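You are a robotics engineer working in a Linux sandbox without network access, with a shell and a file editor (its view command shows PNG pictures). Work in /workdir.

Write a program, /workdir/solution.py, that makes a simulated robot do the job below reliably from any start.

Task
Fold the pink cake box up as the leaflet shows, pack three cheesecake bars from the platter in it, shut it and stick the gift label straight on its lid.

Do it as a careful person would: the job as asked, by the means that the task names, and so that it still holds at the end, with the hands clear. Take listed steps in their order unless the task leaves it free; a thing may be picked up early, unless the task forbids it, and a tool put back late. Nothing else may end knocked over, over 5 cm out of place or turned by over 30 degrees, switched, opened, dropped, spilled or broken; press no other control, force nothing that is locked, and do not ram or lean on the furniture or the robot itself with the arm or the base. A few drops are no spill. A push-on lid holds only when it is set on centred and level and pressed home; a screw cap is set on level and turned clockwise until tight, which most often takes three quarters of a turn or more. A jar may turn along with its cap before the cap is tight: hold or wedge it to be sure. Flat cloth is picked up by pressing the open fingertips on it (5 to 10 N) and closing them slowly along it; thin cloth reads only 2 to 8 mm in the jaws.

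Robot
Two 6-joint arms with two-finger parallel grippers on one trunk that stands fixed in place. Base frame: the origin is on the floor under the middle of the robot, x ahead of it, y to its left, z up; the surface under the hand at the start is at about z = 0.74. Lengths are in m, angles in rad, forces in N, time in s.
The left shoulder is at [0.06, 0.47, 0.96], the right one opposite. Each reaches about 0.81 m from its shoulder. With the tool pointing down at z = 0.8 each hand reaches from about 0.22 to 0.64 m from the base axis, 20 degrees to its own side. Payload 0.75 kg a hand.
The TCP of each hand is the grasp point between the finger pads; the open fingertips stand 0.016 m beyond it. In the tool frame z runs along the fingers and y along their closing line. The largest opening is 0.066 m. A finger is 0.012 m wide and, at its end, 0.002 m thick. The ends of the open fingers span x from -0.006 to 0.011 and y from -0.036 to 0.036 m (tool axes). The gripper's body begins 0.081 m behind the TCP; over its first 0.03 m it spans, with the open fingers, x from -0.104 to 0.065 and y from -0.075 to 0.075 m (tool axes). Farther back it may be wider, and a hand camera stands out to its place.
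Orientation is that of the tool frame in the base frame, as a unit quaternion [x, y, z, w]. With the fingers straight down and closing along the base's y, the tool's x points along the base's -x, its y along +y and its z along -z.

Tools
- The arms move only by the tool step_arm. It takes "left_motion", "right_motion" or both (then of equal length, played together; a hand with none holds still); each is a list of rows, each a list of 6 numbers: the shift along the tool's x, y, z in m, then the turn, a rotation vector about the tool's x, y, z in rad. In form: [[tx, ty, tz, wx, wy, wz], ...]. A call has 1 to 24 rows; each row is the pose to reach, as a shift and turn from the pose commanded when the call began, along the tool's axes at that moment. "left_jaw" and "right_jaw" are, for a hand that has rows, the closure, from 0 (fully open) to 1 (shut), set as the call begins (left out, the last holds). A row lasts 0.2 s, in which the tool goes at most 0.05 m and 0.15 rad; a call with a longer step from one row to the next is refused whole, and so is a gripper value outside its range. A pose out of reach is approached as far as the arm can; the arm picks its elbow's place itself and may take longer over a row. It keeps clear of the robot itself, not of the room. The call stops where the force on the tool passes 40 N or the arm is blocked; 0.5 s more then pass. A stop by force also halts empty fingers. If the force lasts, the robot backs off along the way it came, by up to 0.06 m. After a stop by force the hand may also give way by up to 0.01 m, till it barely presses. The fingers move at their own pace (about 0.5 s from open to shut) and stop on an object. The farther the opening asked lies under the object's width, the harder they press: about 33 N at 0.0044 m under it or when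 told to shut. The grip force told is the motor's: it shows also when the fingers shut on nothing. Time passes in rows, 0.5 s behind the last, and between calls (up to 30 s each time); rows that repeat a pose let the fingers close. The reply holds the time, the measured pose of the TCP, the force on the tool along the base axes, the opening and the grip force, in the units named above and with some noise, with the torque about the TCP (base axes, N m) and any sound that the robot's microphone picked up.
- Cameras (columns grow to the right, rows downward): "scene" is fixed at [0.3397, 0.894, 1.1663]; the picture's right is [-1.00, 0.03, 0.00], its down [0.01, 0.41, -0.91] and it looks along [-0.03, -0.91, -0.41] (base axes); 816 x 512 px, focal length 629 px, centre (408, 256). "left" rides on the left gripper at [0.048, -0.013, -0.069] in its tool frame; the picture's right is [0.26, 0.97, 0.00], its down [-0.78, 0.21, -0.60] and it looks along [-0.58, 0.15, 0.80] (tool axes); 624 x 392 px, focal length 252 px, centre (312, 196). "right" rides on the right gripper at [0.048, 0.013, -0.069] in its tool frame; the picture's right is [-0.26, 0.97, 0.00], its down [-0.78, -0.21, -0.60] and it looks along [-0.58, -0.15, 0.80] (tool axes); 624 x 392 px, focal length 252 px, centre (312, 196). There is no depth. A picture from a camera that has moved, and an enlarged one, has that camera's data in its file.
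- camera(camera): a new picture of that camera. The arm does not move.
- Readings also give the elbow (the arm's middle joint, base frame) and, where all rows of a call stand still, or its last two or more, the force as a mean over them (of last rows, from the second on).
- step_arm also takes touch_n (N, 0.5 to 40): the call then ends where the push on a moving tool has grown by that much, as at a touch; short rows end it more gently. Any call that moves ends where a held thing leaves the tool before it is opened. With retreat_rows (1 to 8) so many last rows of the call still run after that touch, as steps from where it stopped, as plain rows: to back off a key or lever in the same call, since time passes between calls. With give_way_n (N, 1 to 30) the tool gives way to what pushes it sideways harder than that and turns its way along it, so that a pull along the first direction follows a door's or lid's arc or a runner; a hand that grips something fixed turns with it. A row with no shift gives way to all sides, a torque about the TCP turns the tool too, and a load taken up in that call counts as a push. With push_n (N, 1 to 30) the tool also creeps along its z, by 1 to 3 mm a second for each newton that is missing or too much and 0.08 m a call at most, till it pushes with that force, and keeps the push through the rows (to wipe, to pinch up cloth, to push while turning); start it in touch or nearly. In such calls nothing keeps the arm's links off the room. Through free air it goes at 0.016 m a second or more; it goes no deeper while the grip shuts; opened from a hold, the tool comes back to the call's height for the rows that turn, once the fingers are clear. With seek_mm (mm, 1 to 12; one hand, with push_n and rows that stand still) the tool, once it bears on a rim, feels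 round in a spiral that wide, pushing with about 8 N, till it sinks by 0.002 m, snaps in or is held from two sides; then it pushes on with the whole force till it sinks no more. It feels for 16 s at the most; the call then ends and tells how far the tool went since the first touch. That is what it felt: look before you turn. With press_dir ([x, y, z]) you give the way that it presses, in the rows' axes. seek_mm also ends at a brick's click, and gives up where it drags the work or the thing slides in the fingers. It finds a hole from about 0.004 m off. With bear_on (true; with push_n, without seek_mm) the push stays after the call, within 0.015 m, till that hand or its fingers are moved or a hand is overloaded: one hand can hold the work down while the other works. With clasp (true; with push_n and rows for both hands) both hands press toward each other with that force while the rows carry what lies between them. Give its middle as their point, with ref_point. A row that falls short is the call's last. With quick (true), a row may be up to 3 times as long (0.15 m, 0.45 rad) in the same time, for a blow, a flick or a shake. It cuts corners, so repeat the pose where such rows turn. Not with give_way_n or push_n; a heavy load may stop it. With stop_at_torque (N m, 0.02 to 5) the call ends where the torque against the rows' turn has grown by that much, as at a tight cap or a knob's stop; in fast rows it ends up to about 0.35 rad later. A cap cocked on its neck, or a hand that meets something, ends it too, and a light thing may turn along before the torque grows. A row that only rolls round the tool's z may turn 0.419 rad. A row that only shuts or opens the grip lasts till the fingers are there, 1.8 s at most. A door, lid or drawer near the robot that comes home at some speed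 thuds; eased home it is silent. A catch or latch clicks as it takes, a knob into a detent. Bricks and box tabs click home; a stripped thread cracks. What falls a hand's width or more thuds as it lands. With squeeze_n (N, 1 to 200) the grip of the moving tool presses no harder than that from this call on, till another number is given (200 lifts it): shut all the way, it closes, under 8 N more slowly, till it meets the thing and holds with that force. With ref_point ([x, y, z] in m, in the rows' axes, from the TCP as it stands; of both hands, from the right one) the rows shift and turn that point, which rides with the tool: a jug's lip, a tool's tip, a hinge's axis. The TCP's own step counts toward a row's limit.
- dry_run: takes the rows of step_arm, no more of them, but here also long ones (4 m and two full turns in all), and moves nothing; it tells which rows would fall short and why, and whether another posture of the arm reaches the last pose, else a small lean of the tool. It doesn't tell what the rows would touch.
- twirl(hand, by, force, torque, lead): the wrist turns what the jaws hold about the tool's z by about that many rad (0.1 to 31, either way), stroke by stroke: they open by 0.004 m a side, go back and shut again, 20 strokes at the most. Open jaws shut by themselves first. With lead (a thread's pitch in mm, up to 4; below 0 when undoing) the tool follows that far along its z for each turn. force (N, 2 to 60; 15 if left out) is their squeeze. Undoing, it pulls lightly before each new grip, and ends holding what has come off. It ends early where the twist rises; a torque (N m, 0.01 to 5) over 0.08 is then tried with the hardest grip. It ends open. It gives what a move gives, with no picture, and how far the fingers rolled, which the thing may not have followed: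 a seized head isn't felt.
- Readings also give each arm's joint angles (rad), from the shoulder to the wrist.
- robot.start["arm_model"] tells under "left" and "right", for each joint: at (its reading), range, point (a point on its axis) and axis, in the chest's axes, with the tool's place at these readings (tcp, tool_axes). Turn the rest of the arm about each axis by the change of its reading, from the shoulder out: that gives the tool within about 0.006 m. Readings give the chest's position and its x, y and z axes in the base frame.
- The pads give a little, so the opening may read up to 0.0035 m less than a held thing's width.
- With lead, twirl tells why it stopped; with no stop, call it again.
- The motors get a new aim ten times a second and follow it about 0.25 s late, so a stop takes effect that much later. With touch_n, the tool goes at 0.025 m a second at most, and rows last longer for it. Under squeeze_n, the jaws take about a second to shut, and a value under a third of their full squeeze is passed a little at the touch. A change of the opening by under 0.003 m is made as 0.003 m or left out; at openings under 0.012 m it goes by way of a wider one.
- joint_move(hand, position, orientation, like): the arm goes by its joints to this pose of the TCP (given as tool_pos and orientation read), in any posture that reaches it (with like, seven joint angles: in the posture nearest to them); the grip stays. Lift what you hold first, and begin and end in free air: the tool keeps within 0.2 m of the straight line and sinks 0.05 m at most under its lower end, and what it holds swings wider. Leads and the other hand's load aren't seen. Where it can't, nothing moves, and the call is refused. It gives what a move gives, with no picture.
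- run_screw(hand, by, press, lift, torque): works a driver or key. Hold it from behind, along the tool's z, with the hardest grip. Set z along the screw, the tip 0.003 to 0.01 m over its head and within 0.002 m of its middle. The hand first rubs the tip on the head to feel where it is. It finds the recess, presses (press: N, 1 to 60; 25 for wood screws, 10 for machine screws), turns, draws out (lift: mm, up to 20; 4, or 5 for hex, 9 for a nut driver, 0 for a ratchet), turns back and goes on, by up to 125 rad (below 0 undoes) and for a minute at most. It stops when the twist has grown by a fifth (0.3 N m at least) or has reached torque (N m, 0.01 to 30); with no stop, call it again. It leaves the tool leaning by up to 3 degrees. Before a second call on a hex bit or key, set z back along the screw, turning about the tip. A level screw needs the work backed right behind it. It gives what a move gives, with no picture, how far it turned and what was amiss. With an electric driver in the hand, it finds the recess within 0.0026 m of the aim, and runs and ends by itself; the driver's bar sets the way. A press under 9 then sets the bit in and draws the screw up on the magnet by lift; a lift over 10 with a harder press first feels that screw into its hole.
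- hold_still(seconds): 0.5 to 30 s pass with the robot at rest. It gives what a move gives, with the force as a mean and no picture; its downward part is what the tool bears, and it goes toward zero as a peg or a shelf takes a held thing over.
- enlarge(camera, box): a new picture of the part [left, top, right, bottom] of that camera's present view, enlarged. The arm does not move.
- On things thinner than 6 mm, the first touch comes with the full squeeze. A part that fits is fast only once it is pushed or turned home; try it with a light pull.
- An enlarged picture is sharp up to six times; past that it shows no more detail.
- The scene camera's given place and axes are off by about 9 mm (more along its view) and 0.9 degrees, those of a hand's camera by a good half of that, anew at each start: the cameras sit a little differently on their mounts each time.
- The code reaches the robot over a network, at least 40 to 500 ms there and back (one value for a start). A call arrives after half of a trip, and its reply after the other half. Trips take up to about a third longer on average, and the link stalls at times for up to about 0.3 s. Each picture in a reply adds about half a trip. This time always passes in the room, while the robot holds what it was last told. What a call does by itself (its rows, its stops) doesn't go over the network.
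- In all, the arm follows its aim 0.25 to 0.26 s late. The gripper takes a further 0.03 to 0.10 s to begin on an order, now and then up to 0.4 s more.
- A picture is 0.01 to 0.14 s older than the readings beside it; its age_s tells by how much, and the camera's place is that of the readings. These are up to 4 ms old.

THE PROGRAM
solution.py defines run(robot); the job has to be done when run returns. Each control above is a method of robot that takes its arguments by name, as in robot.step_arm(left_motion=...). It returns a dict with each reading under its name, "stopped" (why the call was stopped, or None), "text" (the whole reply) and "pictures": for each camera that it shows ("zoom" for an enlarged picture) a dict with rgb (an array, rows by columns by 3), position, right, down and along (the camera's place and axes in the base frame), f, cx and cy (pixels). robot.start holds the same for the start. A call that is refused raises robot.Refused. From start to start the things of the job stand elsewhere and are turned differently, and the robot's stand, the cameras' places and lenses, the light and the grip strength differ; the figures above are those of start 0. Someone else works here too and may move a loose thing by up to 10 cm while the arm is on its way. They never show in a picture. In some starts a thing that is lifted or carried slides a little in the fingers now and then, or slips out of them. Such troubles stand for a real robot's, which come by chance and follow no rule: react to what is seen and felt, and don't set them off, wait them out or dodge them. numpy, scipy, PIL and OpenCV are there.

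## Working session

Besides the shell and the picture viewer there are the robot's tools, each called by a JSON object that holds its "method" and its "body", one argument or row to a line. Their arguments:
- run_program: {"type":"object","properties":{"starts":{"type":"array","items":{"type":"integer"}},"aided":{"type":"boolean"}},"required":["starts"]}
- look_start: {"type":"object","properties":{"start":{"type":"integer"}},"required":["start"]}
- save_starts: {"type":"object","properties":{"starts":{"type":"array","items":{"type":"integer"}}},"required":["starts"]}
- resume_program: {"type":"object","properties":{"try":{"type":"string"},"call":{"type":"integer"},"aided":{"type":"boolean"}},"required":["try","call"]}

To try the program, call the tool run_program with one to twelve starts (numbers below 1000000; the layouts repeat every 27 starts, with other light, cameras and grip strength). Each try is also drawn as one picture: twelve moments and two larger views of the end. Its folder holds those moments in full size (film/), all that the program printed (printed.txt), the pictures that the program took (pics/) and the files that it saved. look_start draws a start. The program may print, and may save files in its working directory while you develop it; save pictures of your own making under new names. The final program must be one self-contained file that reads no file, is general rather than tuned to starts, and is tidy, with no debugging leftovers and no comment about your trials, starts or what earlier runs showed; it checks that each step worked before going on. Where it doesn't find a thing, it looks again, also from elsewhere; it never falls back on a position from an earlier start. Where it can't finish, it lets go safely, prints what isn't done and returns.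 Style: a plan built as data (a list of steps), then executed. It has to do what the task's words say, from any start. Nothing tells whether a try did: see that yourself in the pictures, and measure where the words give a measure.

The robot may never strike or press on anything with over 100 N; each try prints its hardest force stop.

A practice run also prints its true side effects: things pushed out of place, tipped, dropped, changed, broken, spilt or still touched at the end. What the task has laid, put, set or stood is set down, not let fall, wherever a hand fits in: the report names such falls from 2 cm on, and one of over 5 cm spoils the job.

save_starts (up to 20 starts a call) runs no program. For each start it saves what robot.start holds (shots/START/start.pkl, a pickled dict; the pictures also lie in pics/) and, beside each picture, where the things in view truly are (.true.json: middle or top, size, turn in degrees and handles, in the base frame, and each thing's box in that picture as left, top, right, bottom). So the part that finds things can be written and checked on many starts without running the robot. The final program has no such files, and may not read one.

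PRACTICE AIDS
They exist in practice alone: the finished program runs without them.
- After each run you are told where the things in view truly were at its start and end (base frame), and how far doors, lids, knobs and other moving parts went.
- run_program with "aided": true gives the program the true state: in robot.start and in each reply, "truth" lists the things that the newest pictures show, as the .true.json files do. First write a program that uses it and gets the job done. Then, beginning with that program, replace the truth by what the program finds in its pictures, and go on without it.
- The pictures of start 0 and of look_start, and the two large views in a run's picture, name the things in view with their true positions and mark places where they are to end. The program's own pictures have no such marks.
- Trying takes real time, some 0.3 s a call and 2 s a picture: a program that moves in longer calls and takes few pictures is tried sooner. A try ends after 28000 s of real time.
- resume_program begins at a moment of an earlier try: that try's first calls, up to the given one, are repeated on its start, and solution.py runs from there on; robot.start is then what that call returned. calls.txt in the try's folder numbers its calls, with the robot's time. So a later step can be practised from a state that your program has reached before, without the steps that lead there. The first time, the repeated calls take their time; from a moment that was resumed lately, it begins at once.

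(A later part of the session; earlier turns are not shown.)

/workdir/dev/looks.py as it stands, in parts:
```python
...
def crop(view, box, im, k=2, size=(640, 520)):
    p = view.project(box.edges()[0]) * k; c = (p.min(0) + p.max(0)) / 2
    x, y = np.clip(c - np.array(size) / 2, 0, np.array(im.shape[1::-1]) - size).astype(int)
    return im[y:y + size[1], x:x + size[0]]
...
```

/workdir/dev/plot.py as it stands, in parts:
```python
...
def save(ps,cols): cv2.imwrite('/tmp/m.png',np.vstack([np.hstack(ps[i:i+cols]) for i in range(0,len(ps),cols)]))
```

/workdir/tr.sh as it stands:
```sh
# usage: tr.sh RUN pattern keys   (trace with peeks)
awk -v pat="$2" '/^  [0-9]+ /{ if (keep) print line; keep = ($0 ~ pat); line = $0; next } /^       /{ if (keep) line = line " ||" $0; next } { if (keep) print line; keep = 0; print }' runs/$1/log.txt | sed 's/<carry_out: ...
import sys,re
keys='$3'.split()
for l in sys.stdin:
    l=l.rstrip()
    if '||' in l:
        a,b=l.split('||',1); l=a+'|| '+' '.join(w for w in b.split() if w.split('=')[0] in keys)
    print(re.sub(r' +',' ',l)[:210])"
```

```bash
cd /workdir; cat > /tmp/lt.sh <<'E'
sh tr.sh $1 "step .*(latch_side)" "LO LT LI RO RT RI F B RBE" | grep -v 'park\|hover\|hold\|let_go\|LIFT' | awk '!/w(6[0-9]|5[0-9]|49)\./' | sed 's/latch_side//; s/stopped in row.*||/STOP ||/' | cut -c1-170
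E
sh /tmp/lt.sh 090_start35
```

```text
resume /workdir/ck/782.80_0.2922_0.2974.pkl /workdir/ck/782.80_0.2924_0.2975.pkl
LOOK 459 3552/0.98 cpu 0.5 err [ 0.5 -0.4 0.3] LFE+4 || F=86 B=84 LO=44 LT=40 LI=22 RBE=83 RI=22
 520 :1362 L[-75.5 -18.6 41.1] F[-1 -1 2] w40.7 || F=86.2 B=82.8 LO=87.7 LT=68.0 LI=62.9 RBE=82.8 RI=22.2
 522 :1361 L[-79.5 -19. 37.3] F[3 2 0] w40.7 || F=86.2 B=82.8 LO=86.9 LT=69.4 LI=68.8 RBE=82.8 RI=22.2
 524 :1362 L[-80.6 -19.5 35.7] F[ 3 1 -1] w32.0 || F=86.2 B=83.0 LO=87.6 LT=71.6 LI=74.0 RBE=82.8 RI=22.2
 526 :1361 L[-82.4 -19.5 34.6] F[ 5 3 -1] w32.2 || F=86.2 B=83.0 LO=87.8 LT=71.6 LI=77.1 RBE=82.8 RI=22.2
 528 :1362 L[-84.6 -19.5 33.9] F[ 4 2 -2] w24.4 || F=86.2 B=83.0 LO=88.4 LT=74.3 LI=83.1 RBE=82.8 RI=22.2
 530 :1365 L[-89.7 -20.1 35.1] F[ 8 6 -10] w8.5 || F=86.2 B=83.1 LO=89.9 LT=69.6 LI=110.4 RBE=82.8 RI=22.2
 532 :1370 L[-89.9 -21.1 35.2] F[-1 -3 9] w8.5 || F=86.2 B=83.1 LO=90.0 LT=69.4 LI=110.7 RBE=82.8 RI=22.2
 534 :1370 L[-89.6 -20.9 35. ] F[-9 -6 23] w8.5 || F=86.2 B=83.1 LO=90.4 LT=69.3 LI=110.7 RBE=82.8 RI=22.2
 536 :1370 L[-89.6 -18.7 26.3] F[-7 -5 23] w9.0 || F=86.2 B=83.1 LO=90.3 LT=73.6 LI=106.5 RBE=82.8 RI=22.2
 538 :1370 L[-89.9 -16.9 15.6] F[-7 -5 24] w9.0 || F=86.2 B=83.1 LO=90.0 LT=75.8 LI=104.5 RBE=82.8 RI=22.2
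 540 :1371 L[-90. -16.9 14.8] F[6 3 1] w8.5 || F=86.2 B=83.1 LO=89.7 LT=76.4 LI=103.9 RBE=82.8 RI=22.2
 542 :1372 L[-90. -16.8 14.8] F[ 0 0 -1] w29.7 || F=86.1 B=83.1 LO=89.7 LT=75.4 LI=103.8 RBE=82.8 RI=22.2
 544 :1373 L[-92. -18.3 94.3] F[-1 0 -2] w29.7 || F=86.1 B=83.1 LO=89.7 LT=75.4 LI=103.8 RBE=82.8 RI=22.2
 567 :1378 L[-86.2 -6.8 69.3] F[ 1 -1 1] w0.0 || F=86.1 B=83.1 LO=89.7 LT=75.4 LI=103.8 RBE=82.7 RI=22.2
 569 :1378 L[-86.6 -7.2 66.8] F[ 1 0 12] w0.0 heard: click, click || F=86.1 B=83.1 LO=89.6 LT=80.4 LI=98.8 RBE=82.7 RI=22.2
 571 :1378 L[-86.6 -7.2 66. ] F[ 2 2 21] w0.0 || F=87.7 B=87.7 LO=89.6 LT=86.5 LI=93.9 RBE=82.7 RI=22.2
LOOK 589 3171/0.95 3189/0.94 cpu 1.8 err [ 1.4 -0.4 -0.5] LT-40 LI-32 || F=88 B=88 LO=90 LT=87 LI=92 RBE=83 RI=22
== call 590 t=906 next 13:crease the right wall | F=88 B=88 LFE=90 LBE=90 LO=90 LT=87 LI=92 RFE=87 RBE=83 RI=22 | 0.337 0.000 -89 tilt 0
LOOK 630 3054/0.96 2945/0.91 cpu 3.6 err [ 1.3 -0. -0.2] LT-42 LI-34 || F=88 B=88 LO=90 LT=87 LI=92 RBE=83 RO=41 RT=43 RI=20
== call 631 t=980 next 14:latch the right wall | F=88 B=88 LFE=90 LBE=90 LO=90 LT=87 LI=92 RFE=87 RBE=83 RO=41 RT=43 RI=20 | 0.336 0.000 -90 tilt 0
 691 :1362 R[ 75.6 -21.2 38.3] F[2 0 2] w39.8 || F=88.2 B=88.1 LO=89.5 LT=86.9 LI=92.4 RBE=83.4 RO=88.9 RT=69.4 RI=64.6
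 693 :1361 R[ 80.7 -21.6 33.4] F[-4 2 -1] w39.6 || F=88.2 B=88.1 LO=89.5 LT=86.9 LI=92.4 RBE=83.4 RO=87.0 RT=72.2 RI=71.5
 695 :1362 R[ 80.6 -21.7 33.3] F[-4 1 -1] w31.7 || F=88.2 B=88.1 LO=89.5 LT=86.9 LI=92.4 RBE=83.4 RO=87.3 RT=70.7 RI=77.0
 697 :1361 R[ 83.5 -22.4 32.1] F[-4 2 0] w32.0 || F=88.2 B=88.1 LO=89.5 LT=86.9 LI=92.4 RBE=83.4 RO=87.7 RT=70.7 RI=81.2
 699 :1362 R[ 84. -22.5 31.5] F[-4 1 0] w23.2 || F=88.2 B=88.1 LO=89.5 LT=86.9 LI=92.4 RBE=83.4 RO=88.3 RT=73.7 RI=85.0
 701 :1365 R[ 90.5 -23.9 33.4] F[-7 3 -7] w8.5 || F=88.2 B=88.1 LO=89.5 LT=86.9 LI=92.4 RBE=83.4 RO=90.0 RT=69.6 RI=110.5
 703 :1370 R[ 90.5 -24. 32.8] F[ 2 -3 9] w8.5 || F=88.2 B=88.1 LO=89.5 LT=86.9 LI=92.4 RBE=83.4 RO=90.0 RT=69.4 RI=110.7
 705 :1370 R[ 90.2 -23.7 32.4] F[ 7 -6 23] w8.5 || F=88.2 B=88.1 LO=89.5 LT=86.9 LI=92.4 RBE=83.4 RO=90.4 RT=69.9 RI=110.1
 707 :1370 R[ 90.1 -22. 24.2] F[ 9 -6 25] w9.0 || F=88.3 B=88.1 LO=89.5 LT=86.9 LI=92.4 RBE=83.4 RO=90.3 RT=75.5 RI=104.7
 709 :1370 R[ 90. -20. 14.1] F[ 8 -5 24] w9.0 || F=88.3 B=88.1 LO=89.5 LT=86.9 LI=92.4 RBE=83.4 RO=90.1 RT=77.9 RI=102.4
 711 :1371 R[ 90.4 -20.1 13.3] F[-3 1 0] w8.5 || F=88.3 B=88.1 LO=89.5 LT=86.9 LI=92.4 RBE=83.4 RO=89.7 RT=78.5 RI=101.8
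 713 :1372 R[ 91.5 -20.2 12.5] F[-1 2 -2] w29.7 || F=88.3 B=88.1 LO=89.5 LT=86.9 LI=92.4 RBE=83.4 RO=89.7 RT=77.4 RI=101.8
 715 :1373 R[ 92.6 -21.1 91.8] F[ 0 0 -1] w29.7 || F=88.3 B=88.1 LO=89.5 LT=86.9 LI=92.4 RBE=83.4 RO=89.7 RT=77.4 RI=101.8
 734 :1378 R[86.9 -8.5 67.6] F[1 0 3] w0.0 || F=88.3 B=88.3 LO=89.5 LT=86.9 LI=92.4 RBE=83.4 RO=89.7 RT=77.4 RI=101.8
 736 :1378 R[86.7 -8.3 66.8] F[ 0 0 17] w0.0 heard: click, click || F=89.2 B=88.3 LO=89.6 LT=86.8 LI=92.6 RBE=83.4 RO=89.9 RT=80.5 RI=98.7
 738 :1378 R[86.8 -8.2 66. ] F[-2 1 23] w0.0 || F=89.2 B=88.3 LO=89.6 LT=86.8 LI=92.6 RBE=83.4 RO=89.6 RT=87.6 RI=92.8
LOOK 756 2531/0.91 2541/0.90 cpu 2.5 err [ 1.8 -0.6 -0.9] LT-42 LI-35 RBE+7 || F=89 B=89 LO=90 LT=87 LI=93 RBE=83 RO=90 RT=87 RI=92
== call 757 t=1099 next 15:pack the first bar | F=89 B=89 LFE=90 LBE=90 LO=90 LT=87 LI=93 RFE=90 RBE=83 RO=90 RT=87 RI=92 | 0.335 0.000 -90 tilt 0
PRINT END 15 t=1099 real 475 | F=89 B=89 LFE=90 LBE=90 LO=90 LT=87 LI=93 RFE=90 RBE=83 RO=90 RT=87 RI=92 | 0.335 0.000 -90 tilt 0
```

```bash
cd /workdir; tail -qn1 runs/089_*/log.txt | cut -c1-200; ls runs/090_start35/pics | tail -5; ls runs/090_start35/film
```

```text
PRINT END step 12 t=1484 real 1939 | F=88 B=83 LFE=87 LBE=82 LO=51 LT=37 LI=69 RFE=86 RBE=80 RI=22 | 0.332 0.004 -89 tilt 0
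PRINT END step 6 t=723 real 958 | F=42 B=82 LI=22 RI=22 | 0.299 0.008 -96 tilt 0
PRINT END step 24 t=2346 real 3338 | F=89 B=91 lid=91 T=88 LFE=90 LBE=90 LW=89 LO=90 LT=86 LI=93 RFE=90 RBE=90 RW=89 RO=90 RT=92 RI=88 | 0.340 0.008 -89 tilt 0
PRINT END step 12 t=1596 real 2158 | F=87 B=85 LFE=87 LBE=84 LO=52 LT=41 LI=68 RFE=87 RBE=83 RI=22 | 0.337 -0.027 -88 tilt 0
PRINT END step 23 t=2459 real 3145 | F=90 B=91 lid=45 T=83 LFE=90 LBE=90 LW=88 LO=90 LT=85 LI=94 RFE=90 RBE=90 RW=88 RO=90 RT=84 RI=95 | 0.349 -0.001 -89 tilt 0
PRINT END step 25 t=1785 real 2583 | F=89 B=91 lid=91 T=88 LFE=90 LBE=90 LW=89 LO=90 LT=84 LI=95 RFE=90 RBE=90 RW=89 RO=90 RT=94 RI=86 | 0.330 -0.002 -92 tilt 0
PRINT END step 12 t=1254 real 1668 | F=86 B=83 LFE=88 LBE=84 LO=52 LT=41 LI=69 RFE=86 RBE=82 RI=22 | 0.336 0.001 -90 tilt 0
PRINT END step 25 t=1972 real 2783 | F=89 B=91 lid=91 T=88 LFE=90 LBE=90 LW=89 LO=90 LT=88 LI=92 RFE=90 RBE=90 RW=89 RO=90 RT=86 RI=93 | 0.346 0.014 -91 tilt 0
PRINT END step 25 t=2396 real 3198 | F=89 B=91 lid=91 T=88 LFE=90 LBE=90 LW=89 LO=90 LT=87 LI=93 RFE=90 RBE=90 RW=89 RO=90 RT=88 RI=92 | 0.354 -0.015 -91 tilt 0
PRINT END step 25 t=1865 real 3032 | F=89 B=91 lid=91 T=88 LFE=90 LBE=90 LW=89 LO=90 LT=83 LI=96 RFE=90 RBE=90 RW=89 RO=90 RT=90 RI=89 | 0.336 -0.005 -88 tilt 0
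PRINT END step 25 t=1927 real 2650 | F=89 B=91 lid=91 T=88 LFE=90 LBE=90 LW=89 LO=90 LT=84 LI=96 RFE=90 RBE=90 RW=89 RO=90 RT=94 RI=86 | 0.342 -0.023 -89 tilt 0
PRINT END step 25 t=2166 real 2908 | F=89 B=91 lid=91 T=88 LFE=90 LBE=90 LW=89 LO=90 LT=87 LI=93 RFE=90 RBE=90 RW=89 RO=90 RT=85 RI=94 | 0.348 -0.008 -95 tilt 0
806_scene.png
807_left.json
807_left.png
808_right.json
808_right.png
00_0s.png
01_840s.png
02_888s.png
03_1014s.png
04_1022s.png
05_1030s.png
06_1039s.png
07_1059s.png
08_1069s.png
09_1073s.png
10_1084s.png
11_1099s.png
```

View /workdir/runs/090_start35/film.png

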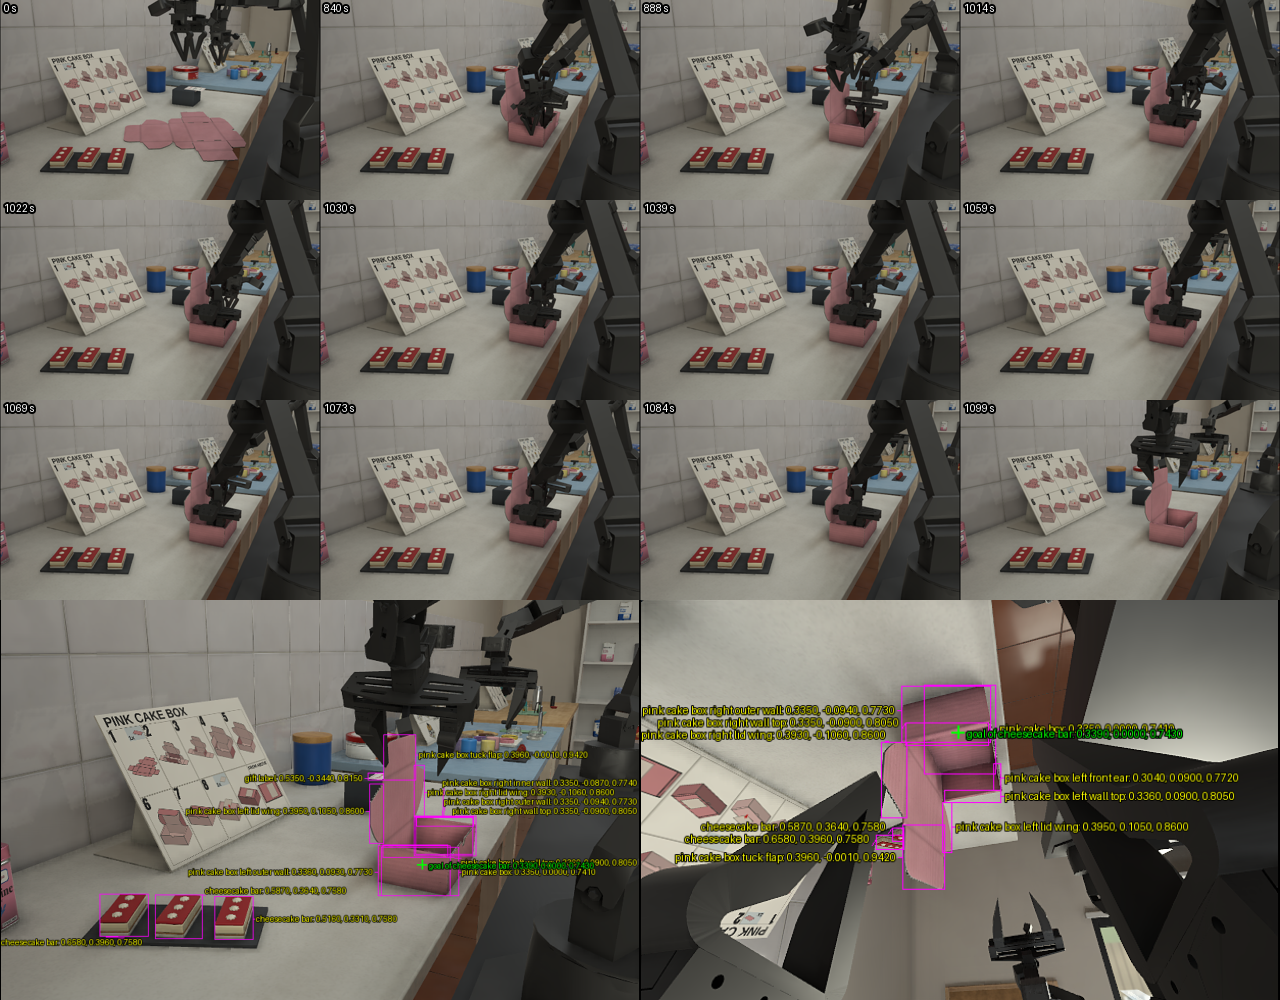

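```bash
cd /workdir; python3 - <<'E'
from PIL import Image
a=Image.open('runs/090_start35/pics/808_right.png'); b=Image.open('runs/090_start35/pics/807_left.png')
m=Image.new('RGB',(1400,700))
m.paste(a.crop((220,0,470,250)).resize((700,700),Image.LANCZOS),(0,0)); m.paste(b.crop((160,0,410,250)).resize((700,700),Image.LANCZOS),(700,0)); m.save('/tmp/m.png')
E
sh tr.sh 090_start35 "step .*(latch_side)" "RO RBE RFE" | sed -n '/next 14/,$p' | head -24 | cut -c1-140; grep -h 'LOOK\|== call' runs/089_start33/log.txt | sed -n '/next 13/,/next 17/p' | cut -c1-220
```

```text
== call 631 t=980 next 14:latch the right wall | F=88 B=88 LFE=90 LBE=90 LO=90 LT=87 LI=92 RFE=87 RBE=83 RO=41 RT=43 RI=20 | 0.336 0.000 -90
LIFT left 1.5
 641 latch_side:1352 R[251.8 -42.7 231.7] F[0 1 0] w66.0 || RFE=86.7 RBE=83.4 RO=41.1
 649 latch_side:1352 R[214.5 -24.4 127.2] F[ 1 -1 0] w66.0 || RFE=86.7 RBE=83.4 RO=41.1
 651 latch_side:1353 R[180.1 -24.5 74.1] F[ 1 -1 1] w66.0 || RFE=86.7 RBE=83.4 RO=41.1
 653 latch_side:1353 R[177.1 -22.3 73.1] F[ 1 -1 2] w66.0 || RFE=86.7 RBE=83.4 RO=41.1
 655 latch_side:1354 R[ 96.2 -21.6 61.3] F[ 2 -2 0] w66.0 || RFE=87.8 RBE=83.4 RO=73.4
 657 latch_side:1355 R[ 81.1 -22.5 62.9] F[ 1 -1 0] w66.0 || RFE=87.8 RBE=83.4 RO=73.1
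 659 latch_side:1356 R[ 86.7 -23. 62.5] F[-2 1 -1] w66.0 || RFE=87.2 RBE=83.4 RO=67.8
 661 latch_side:1357 R[ 87.4 -23.3 61.9] F[-1 1 -1] w50.1 || RFE=87.9 RBE=83.4 RO=74.1
 663 latch_side:1359 R[ 75.8 -22. 63.7] F[ 3 -1 2] w50.1 || RFE=89.4 RBE=83.4 RO=88.4
 665 latch_side:1359 R[ 72.4 -22. 59.6] F[ 3 -1 1] w50.1 || RFE=89.9 RBE=83.4 RO=90.3
 667 latch_side:1359 R[ 72. -22.2 59.1] F[3 0 2] w50.1 || RFE=89.9 RBE=83.4 RO=90.3
 669 latch_side:1359 R[ 72.4 -23. 57.9] F[2 0 2] w50.1 || RFE=89.6 RBE=83.4 RO=89.9
 671 latch_side:1359 R[ 72.3 -23. 57.5] F[ 2 -1 2] w50.1 || RFE=89.6 RBE=83.4 RO=90.1
 673 latch_side:1359 R[ 75.7 -20.7 49.8] F[2 0 0] w49.9 || RFE=89.0 RBE=83.4 RO=84.5
 675 latch_side:1359 R[ 75.2 -20.4 49.9] F[ 2 -1 1] w50.1 || RFE=88.9 RBE=83.4 RO=84.1
 677 latch_side:1359 R[ 75. -20.6 50. ] F[ 2 -1 1] w50.1 || RFE=88.9 RBE=83.4 RO=84.2
 679 latch_side:1359 R[ 73.3 -20.5 50.4] F[ 3 0 -1] w50.4 || RFE=89.2 RBE=83.4 RO=86.4
 681 latch_side:1359 R[ 70.6 -21.1 45. ] F[ 2 -1 1] w50.1 || RFE=89.5 RBE=83.4 RO=89.8
 683 latch_side:1359 R[ 70.5 -21.2 44.8] F[2 0 2] w50.1 || RFE=89.5 RBE=83.4 RO=89.8
 685 latch_side:1359 R[ 70.3 -21.3 44.5] F[ 1 -1 2] w50.1 || RFE=89.5 RBE=83.4 RO=89.6
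 687 latch_side:1359 R[ 70.4 -21.4 44.4] F[0 1 2] w50.1 || RFE=89.5 RBE=83.4 RO=89.6
 689 latch_side:1361 R[ 75.7 -20.9 38.7] F[ 3 -1 1] w49.9 || RFE=89.0 RBE=83.4 RO=84.7
== call 523 t=900 next 13:crease the right wall | F=88 B=88 LFE=90 LBE=90 LO=90 LT=86 LI=94 RFE=88 RBE=82 RI=21 | 0.333 0.000 -90 tilt 0
LOOK 560 2364/0.88 2358/0.90 cpu 3.4 err [ 2.7 -0.4 -0.2] RFE+4 || F=88 B=88 LFE=90 LBE=90 LO=90 LT=86 LI=94 RFE=88 RBE=84 RO=43 RT=46 RI=23 | 0.332 0.001 -90 tilt 0
== call 561 t=973 next 14:latch the right wall | F=88 B=88 LFE=90 LBE=90 LO=90 LT=86 LI=94 RFE=88 RBE=84 RO=43 RT=46 RI=23 | 0.332 0.001 -90 tilt 0
LOOK 638 2087/0.86 2080/0.86 cpu 2.6 err [ 3.3 -0.2 -0.2] LT+4 RBE+6 || F=89 B=89 LFE=90 LBE=90 LO=90 LT=85 LI=94 RFE=90 RBE=84 RO=90 RT=87 RI=93 | 0.331 0.001 -90 tilt 0
== call 639 t=1090 next 15:pack the first bar | F=89 B=89 LFE=90 LBE=90 LO=90 LT=85 LI=94 RFE=90 RBE=84 RO=90 RT=87 RI=93 | 0.331 0.001 -90 tilt 0
LOOK 672 1714/0.86 cpu 0.6 err [ 3.2  0.1 -0.2] LT+4 RBE+6 || F=89 B=89 LFE=90 LBE=90 LO=90 LT=85 LI=94 RFE=90 RBE=84 RO=90 RT=87 RI=93 | 0.331 0.001 -90 tilt 0
== call 673 t=1140 next 16:pack the second bar | F=89 B=89 LFE=90 LBE=90 LO=90 LT=85 LI=94 RFE=90 RBE=84 RO=90 RT=87 RI=93 | 0.331 0.001 -90 tilt 0
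LOOK 702 1497/0.87 cpu 0.5 err [ 3.3  0.2 -0.3] LT+4 RBE+6 || F=89 B=89 LFE=90 LBE=90 LO=90 LT=85 LI=94 RFE=90 RBE=84 RO=90 RT=87 RI=93 | 0.331 0.001 -90 tilt 0
== call 703 t=1182 next 17:pack the third bar | F=89 B=89 LFE=90 LBE=90 LO=90 LT=85 LI=94 RFE=90 RBE=84 RO=90 RT=87 RI=93 | 0.331 0.001 -90 tilt 0
```

View /tmp/m.png

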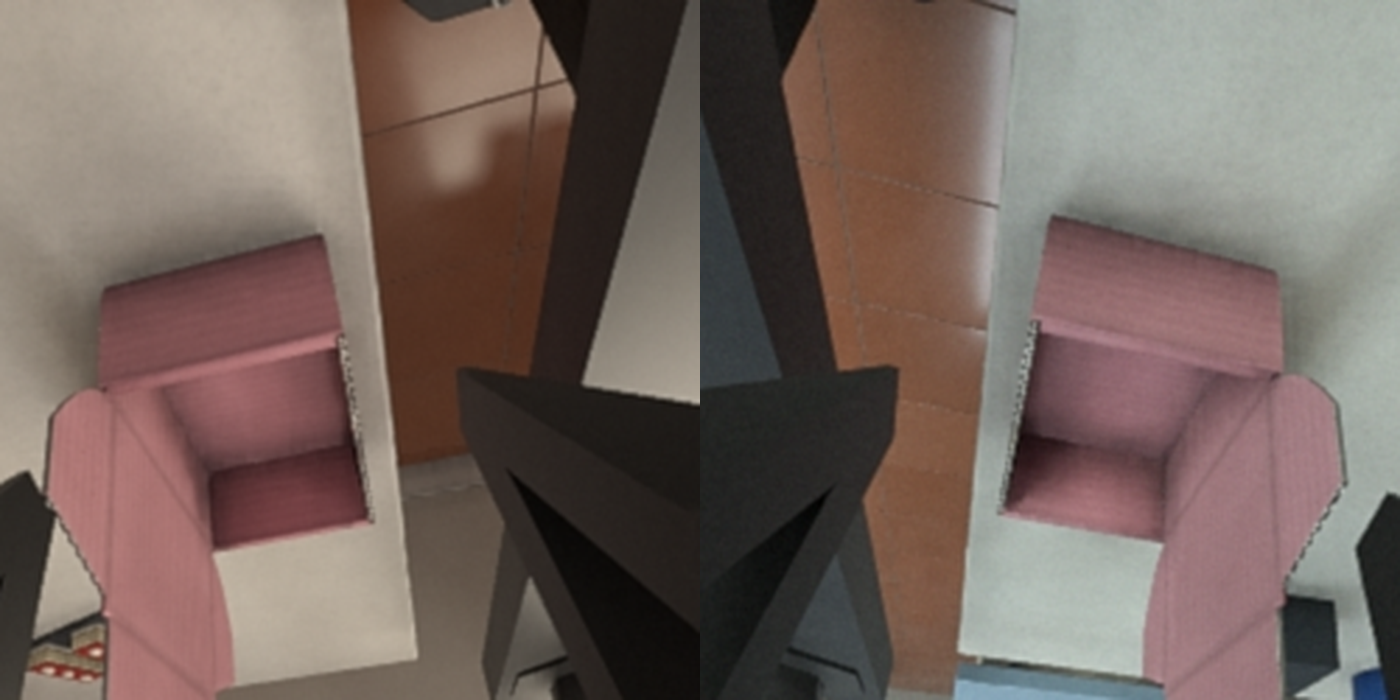

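```bash
cd /workdir; grep -v '^  ' runs/089_start28/log.txt | cut -c1-200; sed -n '/next 5/,/next 6/p' runs/089_start28/log.txt | grep -v 'join\|came' | sed 's/<carry_out:[0-9]*//' | cut -c1-150 | tail -48
```

```text
LEAFLET 0.633 -1
BARS [(array([0.635, 0.354]), 89), (array([0.481, 0.366]), 88), (array([0.558, 0.36 ]), 84)] [([0.54, 0.376, 0.758], 85.0), ([0.462, 0.379, 0.758], 89.0), ([0.618, 0.372, 0.758], 90.0)]
LABEL (array([ 0.457, -0.271]), -85.0) [[0.458, -0.262, 0.815], -83.0]
LOOK 33 5262/0.93 cpu 0.7 err [ 7.8 -7.  -1.9]  ||  | 0.310 0.004 -55 tilt 0
== call 34 t=44 next 1:raise the front wall |  | 0.310 0.004 -55 tilt 0
STATION [  0.318  -0.003 -56.915] -> [   0.333    0.051 -119.5  ]
GRIPS [[-120.0, 90.0], [150.0, 15.0]] 19 of 19
LIFT left 2.6
LIFT right 1.1
LOOK 65 5245/0.96 cpu 0.9 err [ 9.  -6.7 -1.2]  ||  | 0.321 0.057 -114 tilt 0
LOOK 86 5080/0.97 5080/0.97 cpu 2.4 err [ 8.9 -6.9 -2. ]  || F=27 | 0.321 0.056 -113 tilt 0
== call 87 t=136 next 2:raise the front wall more | F=27 | 0.321 0.056 -113 tilt 0
LOOK 106 4854/0.97 4854/0.97 cpu 2.2 err [ 8.3 -7.5 -1.7]  || F=43 | 0.329 0.052 -114 tilt 0
== call 107 t=169 next 3:raise the left end | F=43 | 0.329 0.052 -114 tilt 0
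STATION [   0.337    0.044 -115.656] -> [  0.326   0.001 -90.   ]
GRIPS [[-195.0, -30.0], [195.0, 30.0]] 10 of 10
LIFT left 2.4
LIFT right 1.2
LOOK 134 4865/0.99 cpu 0.8 err [ 7.8 -7.2 -1.6]  || F=42 | 0.318 0.012 -91 tilt 0
LOOK 155 4736/0.99 4737/0.99 cpu 1.7 err [ 7.8 -7.3 -2. ]  || F=42 LI=22 | 0.323 0.008 -90 tilt 0
== call 156 t=254 next 4:raise the right end | F=42 LI=22 | 0.323 0.008 -90 tilt 0
LOOK 177 4813/0.99 4811/0.99 cpu 1.7 err [ 7.4 -6.7 -1.2] RI-5 || F=42 LI=22 RI=23 | 0.324 0.008 -91 tilt 0
== call 178 t=296 next 5:fold the back wall | F=42 LI=22 RI=23 | 0.324 0.008 -91 tilt 0
LOOK 231 4720/0.95 4752/0.98 cpu 2.4 err [ 7.7 -6.9 -1.3]  || F=42 B=80 LBE=-7 LI=22 RI=22 | 0.317 0.008 -90 tilt 0
LOOK 271 4433/0.89 4474/0.98 cpu 2.9 err [ 7.6 -5.2 -2. ]  || F=42 B=83 LI=22 RI=22 | 0.301 0.003 -96 tilt 0
== call 272 t=470 next 6:fold the left back ear | F=42 B=83 LI=22 RI=22 | 0.301 0.003 -96 tilt 0
STATION [  0.309  -0.002 -97.962] -> [  0.349   0.036 -94.   ]
LIFT left 2.6
PRINT fold the left back ear: a move fell short: out of reach
LOOK 300 4559/0.97 4557/0.98 cpu 4.0 err [ 8.4 -5.  -1.9]  || F=42 B=83 LI=22 RI=22 | 0.300 0.004 -96 tilt 0
STATION [  0.308  -0.001 -97.92 ] -> [  0.349   0.036 -94.   ]
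LIFT left 2.2
PRINT fold the left back ear: a move fell short: out of reach
LOOK 328 4547/0.98 4548/0.98 cpu 4.0 err [ 8.2 -5.1 -1.8]  || F=42 B=83 LI=22 RI=22 | 0.300 0.005 -96 tilt 0
STATION [  0.308  -0.    -97.81 ] -> [  0.349   0.036 -94.   ]
LIFT left 2.2
PRINT fold the left back ear: a move fell short: out of reach
LOOK 356 4594/0.97 4596/0.97 cpu 3.7 err [ 8.1 -5.5 -1.6]  || F=42 B=83 LI=22 RI=22 | 0.300 0.007 -96 tilt 0
STATION [  0.308   0.001 -97.643] -> [  0.349   0.036 -94.   ]
LIFT left 2.4
PRINT fold the left back ear: a move fell short: out of reach
LOOK 384 4595/0.98 4596/0.98 cpu 4.0 err [ 8.6 -5.5 -1.5]  || F=42 B=82 LI=22 RI=22 | 0.299 0.008 -96 tilt 0
PRINT FAILED 6 fold the left back ear it did not work in 4 tries
PRINT END step 6 t=723 real 958 | F=42 B=82 LI=22 RI=22 | 0.299 0.008 -96 tilt 0
  206 step fold_back_wall:1229 R[202.3  42.  124.6] F[ 3 -2  0] w0.0
  207 step fold_back_wall:1230 R[59.8 42.2 93.7] F[ 3 -2  0] w0.0
  208 step fold_back_wall:1231 R[43.8 22.7 57.4] F[0 0 0] w0.0
  209 step fold_back_wall:1231 R[44.5 20.6 52.9] F[1 0 2] w0.0
  210 step fold_back_wall:1232 R[45.4 19.4 35.6] F[0 0 1] w0.0
  211 step fold_back_wall:1233 L[-111.7   27.5   26. ] F[ 1  1 -2] w35.9
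  212 step fold_back_wall:1234 R[53.9 12.6 13.4] F[0 4 4] w0.0
  213 hold fold_back_wall:1235 R[54.8 12.5 12.5] F[0 3 4] w0.0
  214 step fold_back_wall:1236 R[49.9 18.7 29.9] F[ 0  0 -2] w0.0
  215 step fold_back_wall:1237 L[-111.3   28.5   27.6] F[0 1 0] w1.8
  216 step fold_back_wall:1238 R[219.8   2.4 141.9] F[-2  2  0] w0.0
  217 step fold_back_wall:1239 L[-111.5   51.2   33.8] F[ 0 -1  0] w1.8
  218 step fold_back_wall:1240 L[-110.6   51.3   34.4] F[0 0 0] w29.8
  219 step fold_back_wall:1241 L[-165.2   53.5   97.5] F[ 1  2 -2] w29.8
  220 step park:961<look:1025 R[252.8 -29.4 232.8] F[-2  2  1] w66.0
  221 step park:961<look:1025 R[253.2 -26.5 232.1] F[-1  1  0] w66.0
  222 step park:961<look:1025 L[-240.2  -46.8  234.7] F[0 1 0] w29.8
  228 step park:961<look:1025 L[-248.2  -48.4  230.1] F[0 1 0] w65.8
LOOK 231 4720/0.95 4752/0.98 cpu 2.4 err [ 7.7 -6.9 -1.3]  || F=42 B=80 LBE=-7 LI=22 RI=22 | 0.317 0.008 -90 tilt 0
  232 step take_back_ear:1248<fold_back_wall:1227 L[-248.8  -37.6  230.7] F[1 1 0] w65.8
  239 step take_back_ear:1248<fold_back_wall:1227 L[-174.1   23.8  164. ] F[-1 -1  1] w65.8
  240 step take_back_ear:1249<fold_back_wall:1227 L[-156.3   36.9   75.1] F[-1 -1  0] w65.8
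  241 step take_back_ear:1249<fold_back_wall:1227 L[-152.1   39.9   75.6] F[-1 -2  1] w65.8
  242 step take_back_ear:1250<fold_back_wall:1227 L[-104.1   52.9   37.9] F[-1 -1  1] w65.8
  243 step take_back_ear:1251<fold_back_wall:1227 L[-103.6   51.9   37.8] F[-1 -2  1] w24.4
  244 step pinch:1125<take_back_ear:1252 L[-100.8   52.1   39.2] F[ 0 -1  2] w2.0
  245 step fold_back_wall:1228 L[-106.7   34.6   31.4] F[-4 -1 12] w2.0
  246 step fold_back_wall:1229 R[247.4 -25.9 231.1] F[ 1 -1  0] w0.0
  247 step fold_back_wall:1229 R[200.5  41.2 120.3] F[1 0 0] w0.0
  248 step fold_back_wall:1230 R[61.6 37.1 90.8] F[ 2 -1  0] w0.0
  249 step fold_back_wall:1231 R[45.3 20.4 54.1] F[-1  0  0] w0.0
  250 step fold_back_wall:1232 R[46.7 19.6 33.7] F[-1  1  1] w0.0
  251 step fold_back_wall:1233 L[-107.7   28.2   23.8] F[0 0 0] w36.0
  252 step fold_back_wall:1234 R[47.7 17.7 24.4] F[ 1  2 16] w0.0
  253 hold fold_back_wall:1235 R[47.9 16.2 22.2] F[-2  3 13] w0.0
  254 step fold_back_wall:1236 R[49.4 20.7 30.5] F[ 0  1 -1] w0.0
  255 step fold_back_wall:1237 L[-106.5   29.4   25.3] F[1 2 2] w2.0
  256 step fold_back_wall:1238 R[218.6   1.5 138.8] F[-2  1  0] w0.0
  257 step fold_back_wall:1239 L[-111.2   52.7   32.1] F[-2 -1  0] w1.8
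  258 step fold_back_wall:1240 L[-110.3   54.1   32.2] F[ 0 -1  0] w29.8
  259 step fold_back_wall:1241 L[-164.5   57.1   97.3] F[ 2  1 -3] w29.8
  260 step park:961<look:1025 R[251.8 -25.9 232.6] F[-2  1  1] w66.0
  261 step park:961<look:1025 R[252.2 -23.  232.4] F[-1  1  2] w66.0
  262 step park:961<look:1025 L[-240.5  -33.7  237.1] F[0 2 0] w29.8
  268 step park:961<look:1025 L[-250.1  -34.1  230.6] F[0 0 0] w65.8
LOOK 271 4433/0.89 4474/0.98 cpu 2.9 err [ 7.6 -5.2 -2. ]  || F=42 B=83 LI=22 RI=22 | 0.301 0.003 -96 tilt 0
  272 hold checkpoint:1773<run_:1798
== call 272 t=470 next 6:fold the left back ear | F=42 B=83 LI=22 RI=22 | 0.301 0.003 -96 tilt 0
```

```bash
cd /workdir; sed -n '/next 6/,$p' runs/089_start28/log.txt | grep -v 'came' | sed 's/<carry_out:[0-9]*//' | cut -c1-330 | head -30; echo; sed -n '/next 15/,$p' runs/089_start31/log.txt | grep -v '^  ' | cut -c1-250
```

```text
== call 272 t=470 next 6:fold the left back ear | F=42 B=83 LI=22 RI=22 | 0.301 0.003 -96 tilt 0
STATION [  0.309  -0.002 -97.962] -> [  0.349   0.036 -94.   ]
  273 step hover:1052<hold:1059 L[-247.2  -44.9  233.3] F[1 1 1] w0.0
  274 step hover:1052<hold:1059 L[-147.1  -23.5   89.4] F[-2 -1  1] w0.0
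  277 step hover:1054<hold:1059 L[-147.3  -24.4   14.6] F[0 1 1] w0.0
  278 step hover:1054<hold:1059 L[-147.1  -24.9   13.6] F[0 0 0] w0.0
  279 step hover:1054<hold:1059 L[-147.2  -27.1   12.7] F[-2 -1  0] w0.0
  280 step hold:1060<drag:1108 L[-145.3  -25.9    4.1] F[-1  0  0] w0.0
  281 step hold:1061<drag:1108 L[-143.9  -24.6    2.5] F[0 1 7] w0.0
LIFT left 2.6
  282 step hover:1052<hold:1059 R[244.6  21.8 233.7] F[-2  1 -1] w0.0
  283 step hover:1052<hold:1059 R[146.7 -23.7  89.5] F[1 0 0] w0.0
  284 step hover:1054<hold:1059 R[146.2 -25.2  23.6] F[0 1 1] w0.0 right hand out of reach, approached as far as the arm can: row 3 (row 3: the arm would meet the robot's body; short by 0.009 m and 0.0 rad)
  285 join hover:1054<hold:1059
PRINT fold the left back ear: a move fell short: out of reach
  286 join withdraw:966
  287 step withdraw:970 R[153.1 -27.5  20.8] F[1 0 0] w0.0
  288 step withdraw:971 R[152.4 -36.   90.9] F[ 1  1 -2] w0.0
  289 step withdraw:972 R[151.4 -37.2 129.6] F[ 0  0 -1] w0.0
  290 join withdraw:966
  291 step withdraw:970 L[-144.3  -25.5    3.1] F[-3 -1  3] w0.0
  292 step withdraw:971 L[-140.1  -31.7   74.4] F[-1  0 -1] w0.0
  293 step withdraw:972 L[-139.8  -34.3  130.8] F[ 0  0 -2] w0.0
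  294 step park:961<look:1025 R[247.5  18.1 228.9] F[0 0 0] w66.0
  295 step park:961<look:1025 R[247.6  21.2 229.2] F[ 0 -1  1] w66.0
  296 step park:961<look:1025 L[-246.1  -48.4  233.5] F[ 0 -2  0] w66.0
  297 step park:961<look:1025 L[-248.   -45.6  232.2] F[1 0 0] w66.0
LOOK 300 4559/0.97 4557/0.98 cpu 4.0 err [ 8.4 -5.  -1.9]  || F=42 B=83 LI=22 RI=22 | 0.300 0.004 -96 tilt 0
STATION [  0.308  -0.001 -97.92 ] -> [  0.349   0.036 -94.   ]
  301 step hover:1052<hold:1059 L[-242.1  -43.7  238.3] F[1 1 0] w0.0

== call 753 t=1527 next 15:pack the first bar | F=90 B=89 LFE=90 LBE=90 LO=90 LT=86 LI=93 RFE=90 RBE=90 RO=90 RT=87 RI=92 | 0.342 -0.001 -91 tilt 0
BARS [(array([0.31 , 0.395]), 156), (array([0.378, 0.535]), 158), (array([0.344, 0.466]), 152)] [([0.376, 0.536, 0.758], 158.0), ([0.343, 0.466, 0.758], 153.0), ([0.31, 0.395, 0.758], 157.0)]
AGAIN (array([0.3099, 0.3943, 0.771 ]), 156.5) [0.3103 0.3952 0.771 ] 156.5
LOOK 785 1800/0.91 cpu 0.5 err [-0.8 -0.3 -0.4] F+4 || F=90 B=89 LFE=90 LBE=90 LO=90 LT=86 LI=93 RFE=90 RBE=90 RO=90 RT=87 RI=92 | 0.342 -0.001 -91 tilt 0
== call 786 t=1590 next 16:pack the second bar | F=90 B=89 LFE=90 LBE=90 LO=90 LT=86 LI=93 RFE=90 RBE=90 RO=90 RT=87 RI=92 | 0.342 -0.001 -91 tilt 0
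BARS [(array([0.378, 0.535]), 158), (array([0.344, 0.466]), 152)] [([0.342, 0.027, 0.755], -1.0), ([0.343, 0.466, 0.758], 153.0), ([0.376, 0.536, 0.758], 158.0)]
AGAIN (array([0.344 , 0.4643, 0.771 ]), 152.5) [0.3443 0.4659 0.771 ] 152.5
LOOK 818 1581/0.88 cpu 0.6 err [-0.9 -0.1 -0.5] F+4 || F=90 B=89 LFE=90 LBE=90 LO=90 LT=86 LI=93 RFE=90 RBE=90 RO=90 RT=87 RI=92 | 0.342 -0.001 -91 tilt 0
== call 819 t=1652 next 17:pack the third bar | F=90 B=89 LFE=90 LBE=90 LO=90 LT=86 LI=93 RFE=90 RBE=90 RO=90 RT=87 RI=92 | 0.342 -0.001 -91 tilt 0
BARS [(array([0.378, 0.536]), 158)] [([0.345, 0.046, 0.755], -12.0), ([0.345, -0.045, 0.755], 6.0), ([0.376, 0.536, 0.758], 158.0)]
AGAIN (array([0.377 , 0.5352, 0.771 ]), 157.5) [0.3779 0.5359 0.771 ] 157.5
LOOK 860 1429/0.86 cpu 0.6 err [-0.9 -0.4 -0.4]  || F=90 B=89 LFE=90 LBE=90 LO=90 LT=86 LI=93 RFE=90 RBE=90 RO=90 RT=87 RI=92 | 0.342 -0.001 -91 tilt 0
== call 861 t=1732 next 18:fold the tuck | F=90 B=89 LFE=90 LBE=90 LO=90 LT=86 LI=93 RFE=90 RBE=90 RO=90 RT=87 RI=92 | 0.342 -0.001 -91 tilt 0
LOOK 900 1289/0.85 1289/0.85 cpu 2.6 err [-0.7  0.  -0.2]  || F=90 B=90 T=62 LFE=90 LBE=90 LO=90 LT=86 LI=93 RFE=90 RBE=90 RO=90 RT=87 RI=92 | 0.342 -0.001 -91 tilt 0
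== call 901 t=1808 next 19:turn the left wing | F=90 B=90 T=62 LFE=90 LBE=90 LO=90 LT=86 LI=93 RFE=90 RBE=90 RO=90 RT=87 RI=92 | 0.342 -0.001 -91 tilt 0
LOOK 941 1396/0.85 1392/0.85 cpu 2.5 err [-0.3 -0.8  0. ]  || F=90 B=90 T=62 LFE=90 LBE=90 LW=52 LO=90 LT=86 LI=93 RFE=90 RBE=90 RO=90 RT=86 RI=93 | 0.328 0.030 -86 tilt 0
== call 942 t=1888 next 20:turn the right wing | F=90 B=90 T=62 LFE=90 LBE=90 LW=52 LO=90 LT=86 LI=93 RFE=90 RBE=90 RO=90 RT=86 RI=93 | 0.328 0.030 -86 tilt 0
STATION [  0.328   0.029 -85.965] -> [  0.348   0.    -90.   ]
LOOK 971 1448/0.84 cpu 1.0 err [-1.1 -0.6 -0.1]  || F=90 B=90 T=62 LFE=90 LBE=90 LW=52 LO=90 LT=86 LI=94 RFE=90 RBE=90 RO=90 RT=86 RI=93 | 0.350 0.002 -89 tilt 0
LOOK 1010 1645/0.83 1641/0.84 cpu 2.4 err [-0.9 -0.3 -0. ] LT+4 || F=90 B=89 T=61 LFE=90 LBE=90 LW=47 LO=90 LT=86 LI=94 RFE=90 RBE=90 RW=61 RO=90 RT=86 RI=93 | 0.349 0.002 -90 tilt 0
== call 1011 t=2028 next 21:fold the left wing | F=90 B=89 T=61 LFE=90 LBE=90 LW=47 LO=90 LT=86 LI=94 RFE=90 RBE=90 RW=61 RO=90 RT=86 RI=93 | 0.349 0.002 -90 tilt 0
LOOK 1055 1531/0.83 1529/0.84 cpu 2.8 err [-0.5  0.   0.1] LT+4 || F=90 B=90 T=61 LFE=90 LBE=90 LW=86 LO=90 LT=86 LI=94 RFE=90 RBE=90 RW=61 RO=90 RT=86 RI=93 | 0.350 0.002 -90 tilt 0
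== call 1056 t=2110 next 22:fold the right wing | F=90 B=90 T=61 LFE=90 LBE=90 LW=86 LO=90 LT=86 LI=94 RFE=90 RBE=90 RW=61 RO=90 RT=86 RI=93 | 0.350 0.002 -90 tilt 0
LOOK 1100 1509/0.83 1506/0.83 cpu 1.8 err [-0.4 -0.2  0.2] LW+4 LT+4 RW+6 || F=90 B=90 T=61 LFE=90 LBE=90 LW=84 LO=90 LT=85 LI=94 RFE=90 RBE=90 RW=88 RO=90 RT=86 RI=93 | 0.350 0.002 -90 tilt 0
== call 1101 t=2191 next 23:shut the lid | F=90 B=90 T=61 LFE=90 LBE=90 LW=84 LO=90 LT=85 LI=94 RFE=90 RBE=90 RW=88 RO=90 RT=86 RI=93 | 0.350 0.002 -90 tilt 0
LOOK 1142 1508/0.92 1390/0.76 cpu 1.8 err [-1.   0.4  0.6] LT+5 LI-4 RT+4 || F=90 B=91 lid=44 T=83 LFE=90 LBE=90 LW=88 LO=90 LT=85 LI=94 RFE=90 RBE=90 RW=88 RO=90 RT=86 RI=94 | 0.349 0.000 -91 tilt 0
LOOK 1179 1462/0.90 1488/0.85 cpu 2.0 err [-1.   1.1  0.2] LT+5 LI-4 RT+5 RI-4 || F=90 B=91 lid=42 T=83 LFE=90 LBE=90 LW=88 LO=90 LT=85 LI=94 RFE=90 RBE=90 RW=88 RO=90 RT=85 RI=94 | 0.349 -0.001 -90 tilt 0
LOOK 1215 1504/0.84 1501/0.85 cpu 2.7 err [-0.7  0.3 -0.2] LT+5 LI-4 RT+5 RI-5 || F=90 B=91 lid=40 T=83 LFE=90 LBE=90 LW=88 LO=90 LT=85 LI=94 RFE=90 RBE=90 RW=88 RO=90 RT=85 RI=95 | 0.349 -0.001 -89 tilt 0
LOOK 1251 1470/0.91 1483/0.92 cpu 2.5 err [-0.1  0.4  0.1] LT+5 LI-4 RT+6 RI-5 || F=90 B=91 lid=45 T=83 LFE=90 LBE=90 LW=88 LO=90 LT=85 LI=94 RFE=90 RBE=90 RW=88 RO=90 RT=84 RI=95 | 0.349 -0.001 -89 tilt 0
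PRINT FAILED 23 shut the lid it did not work in 4 tries
PRINT END step 23 t=2459 real 3145 | F=90 B=91 lid=45 T=83 LFE=90 LBE=90 LW=88 LO=90 LT=85 LI=94 RFE=90 RBE=90 RW=88 RO=90 RT=84 RI=95 | 0.349 -0.001 -89 tilt 0
```

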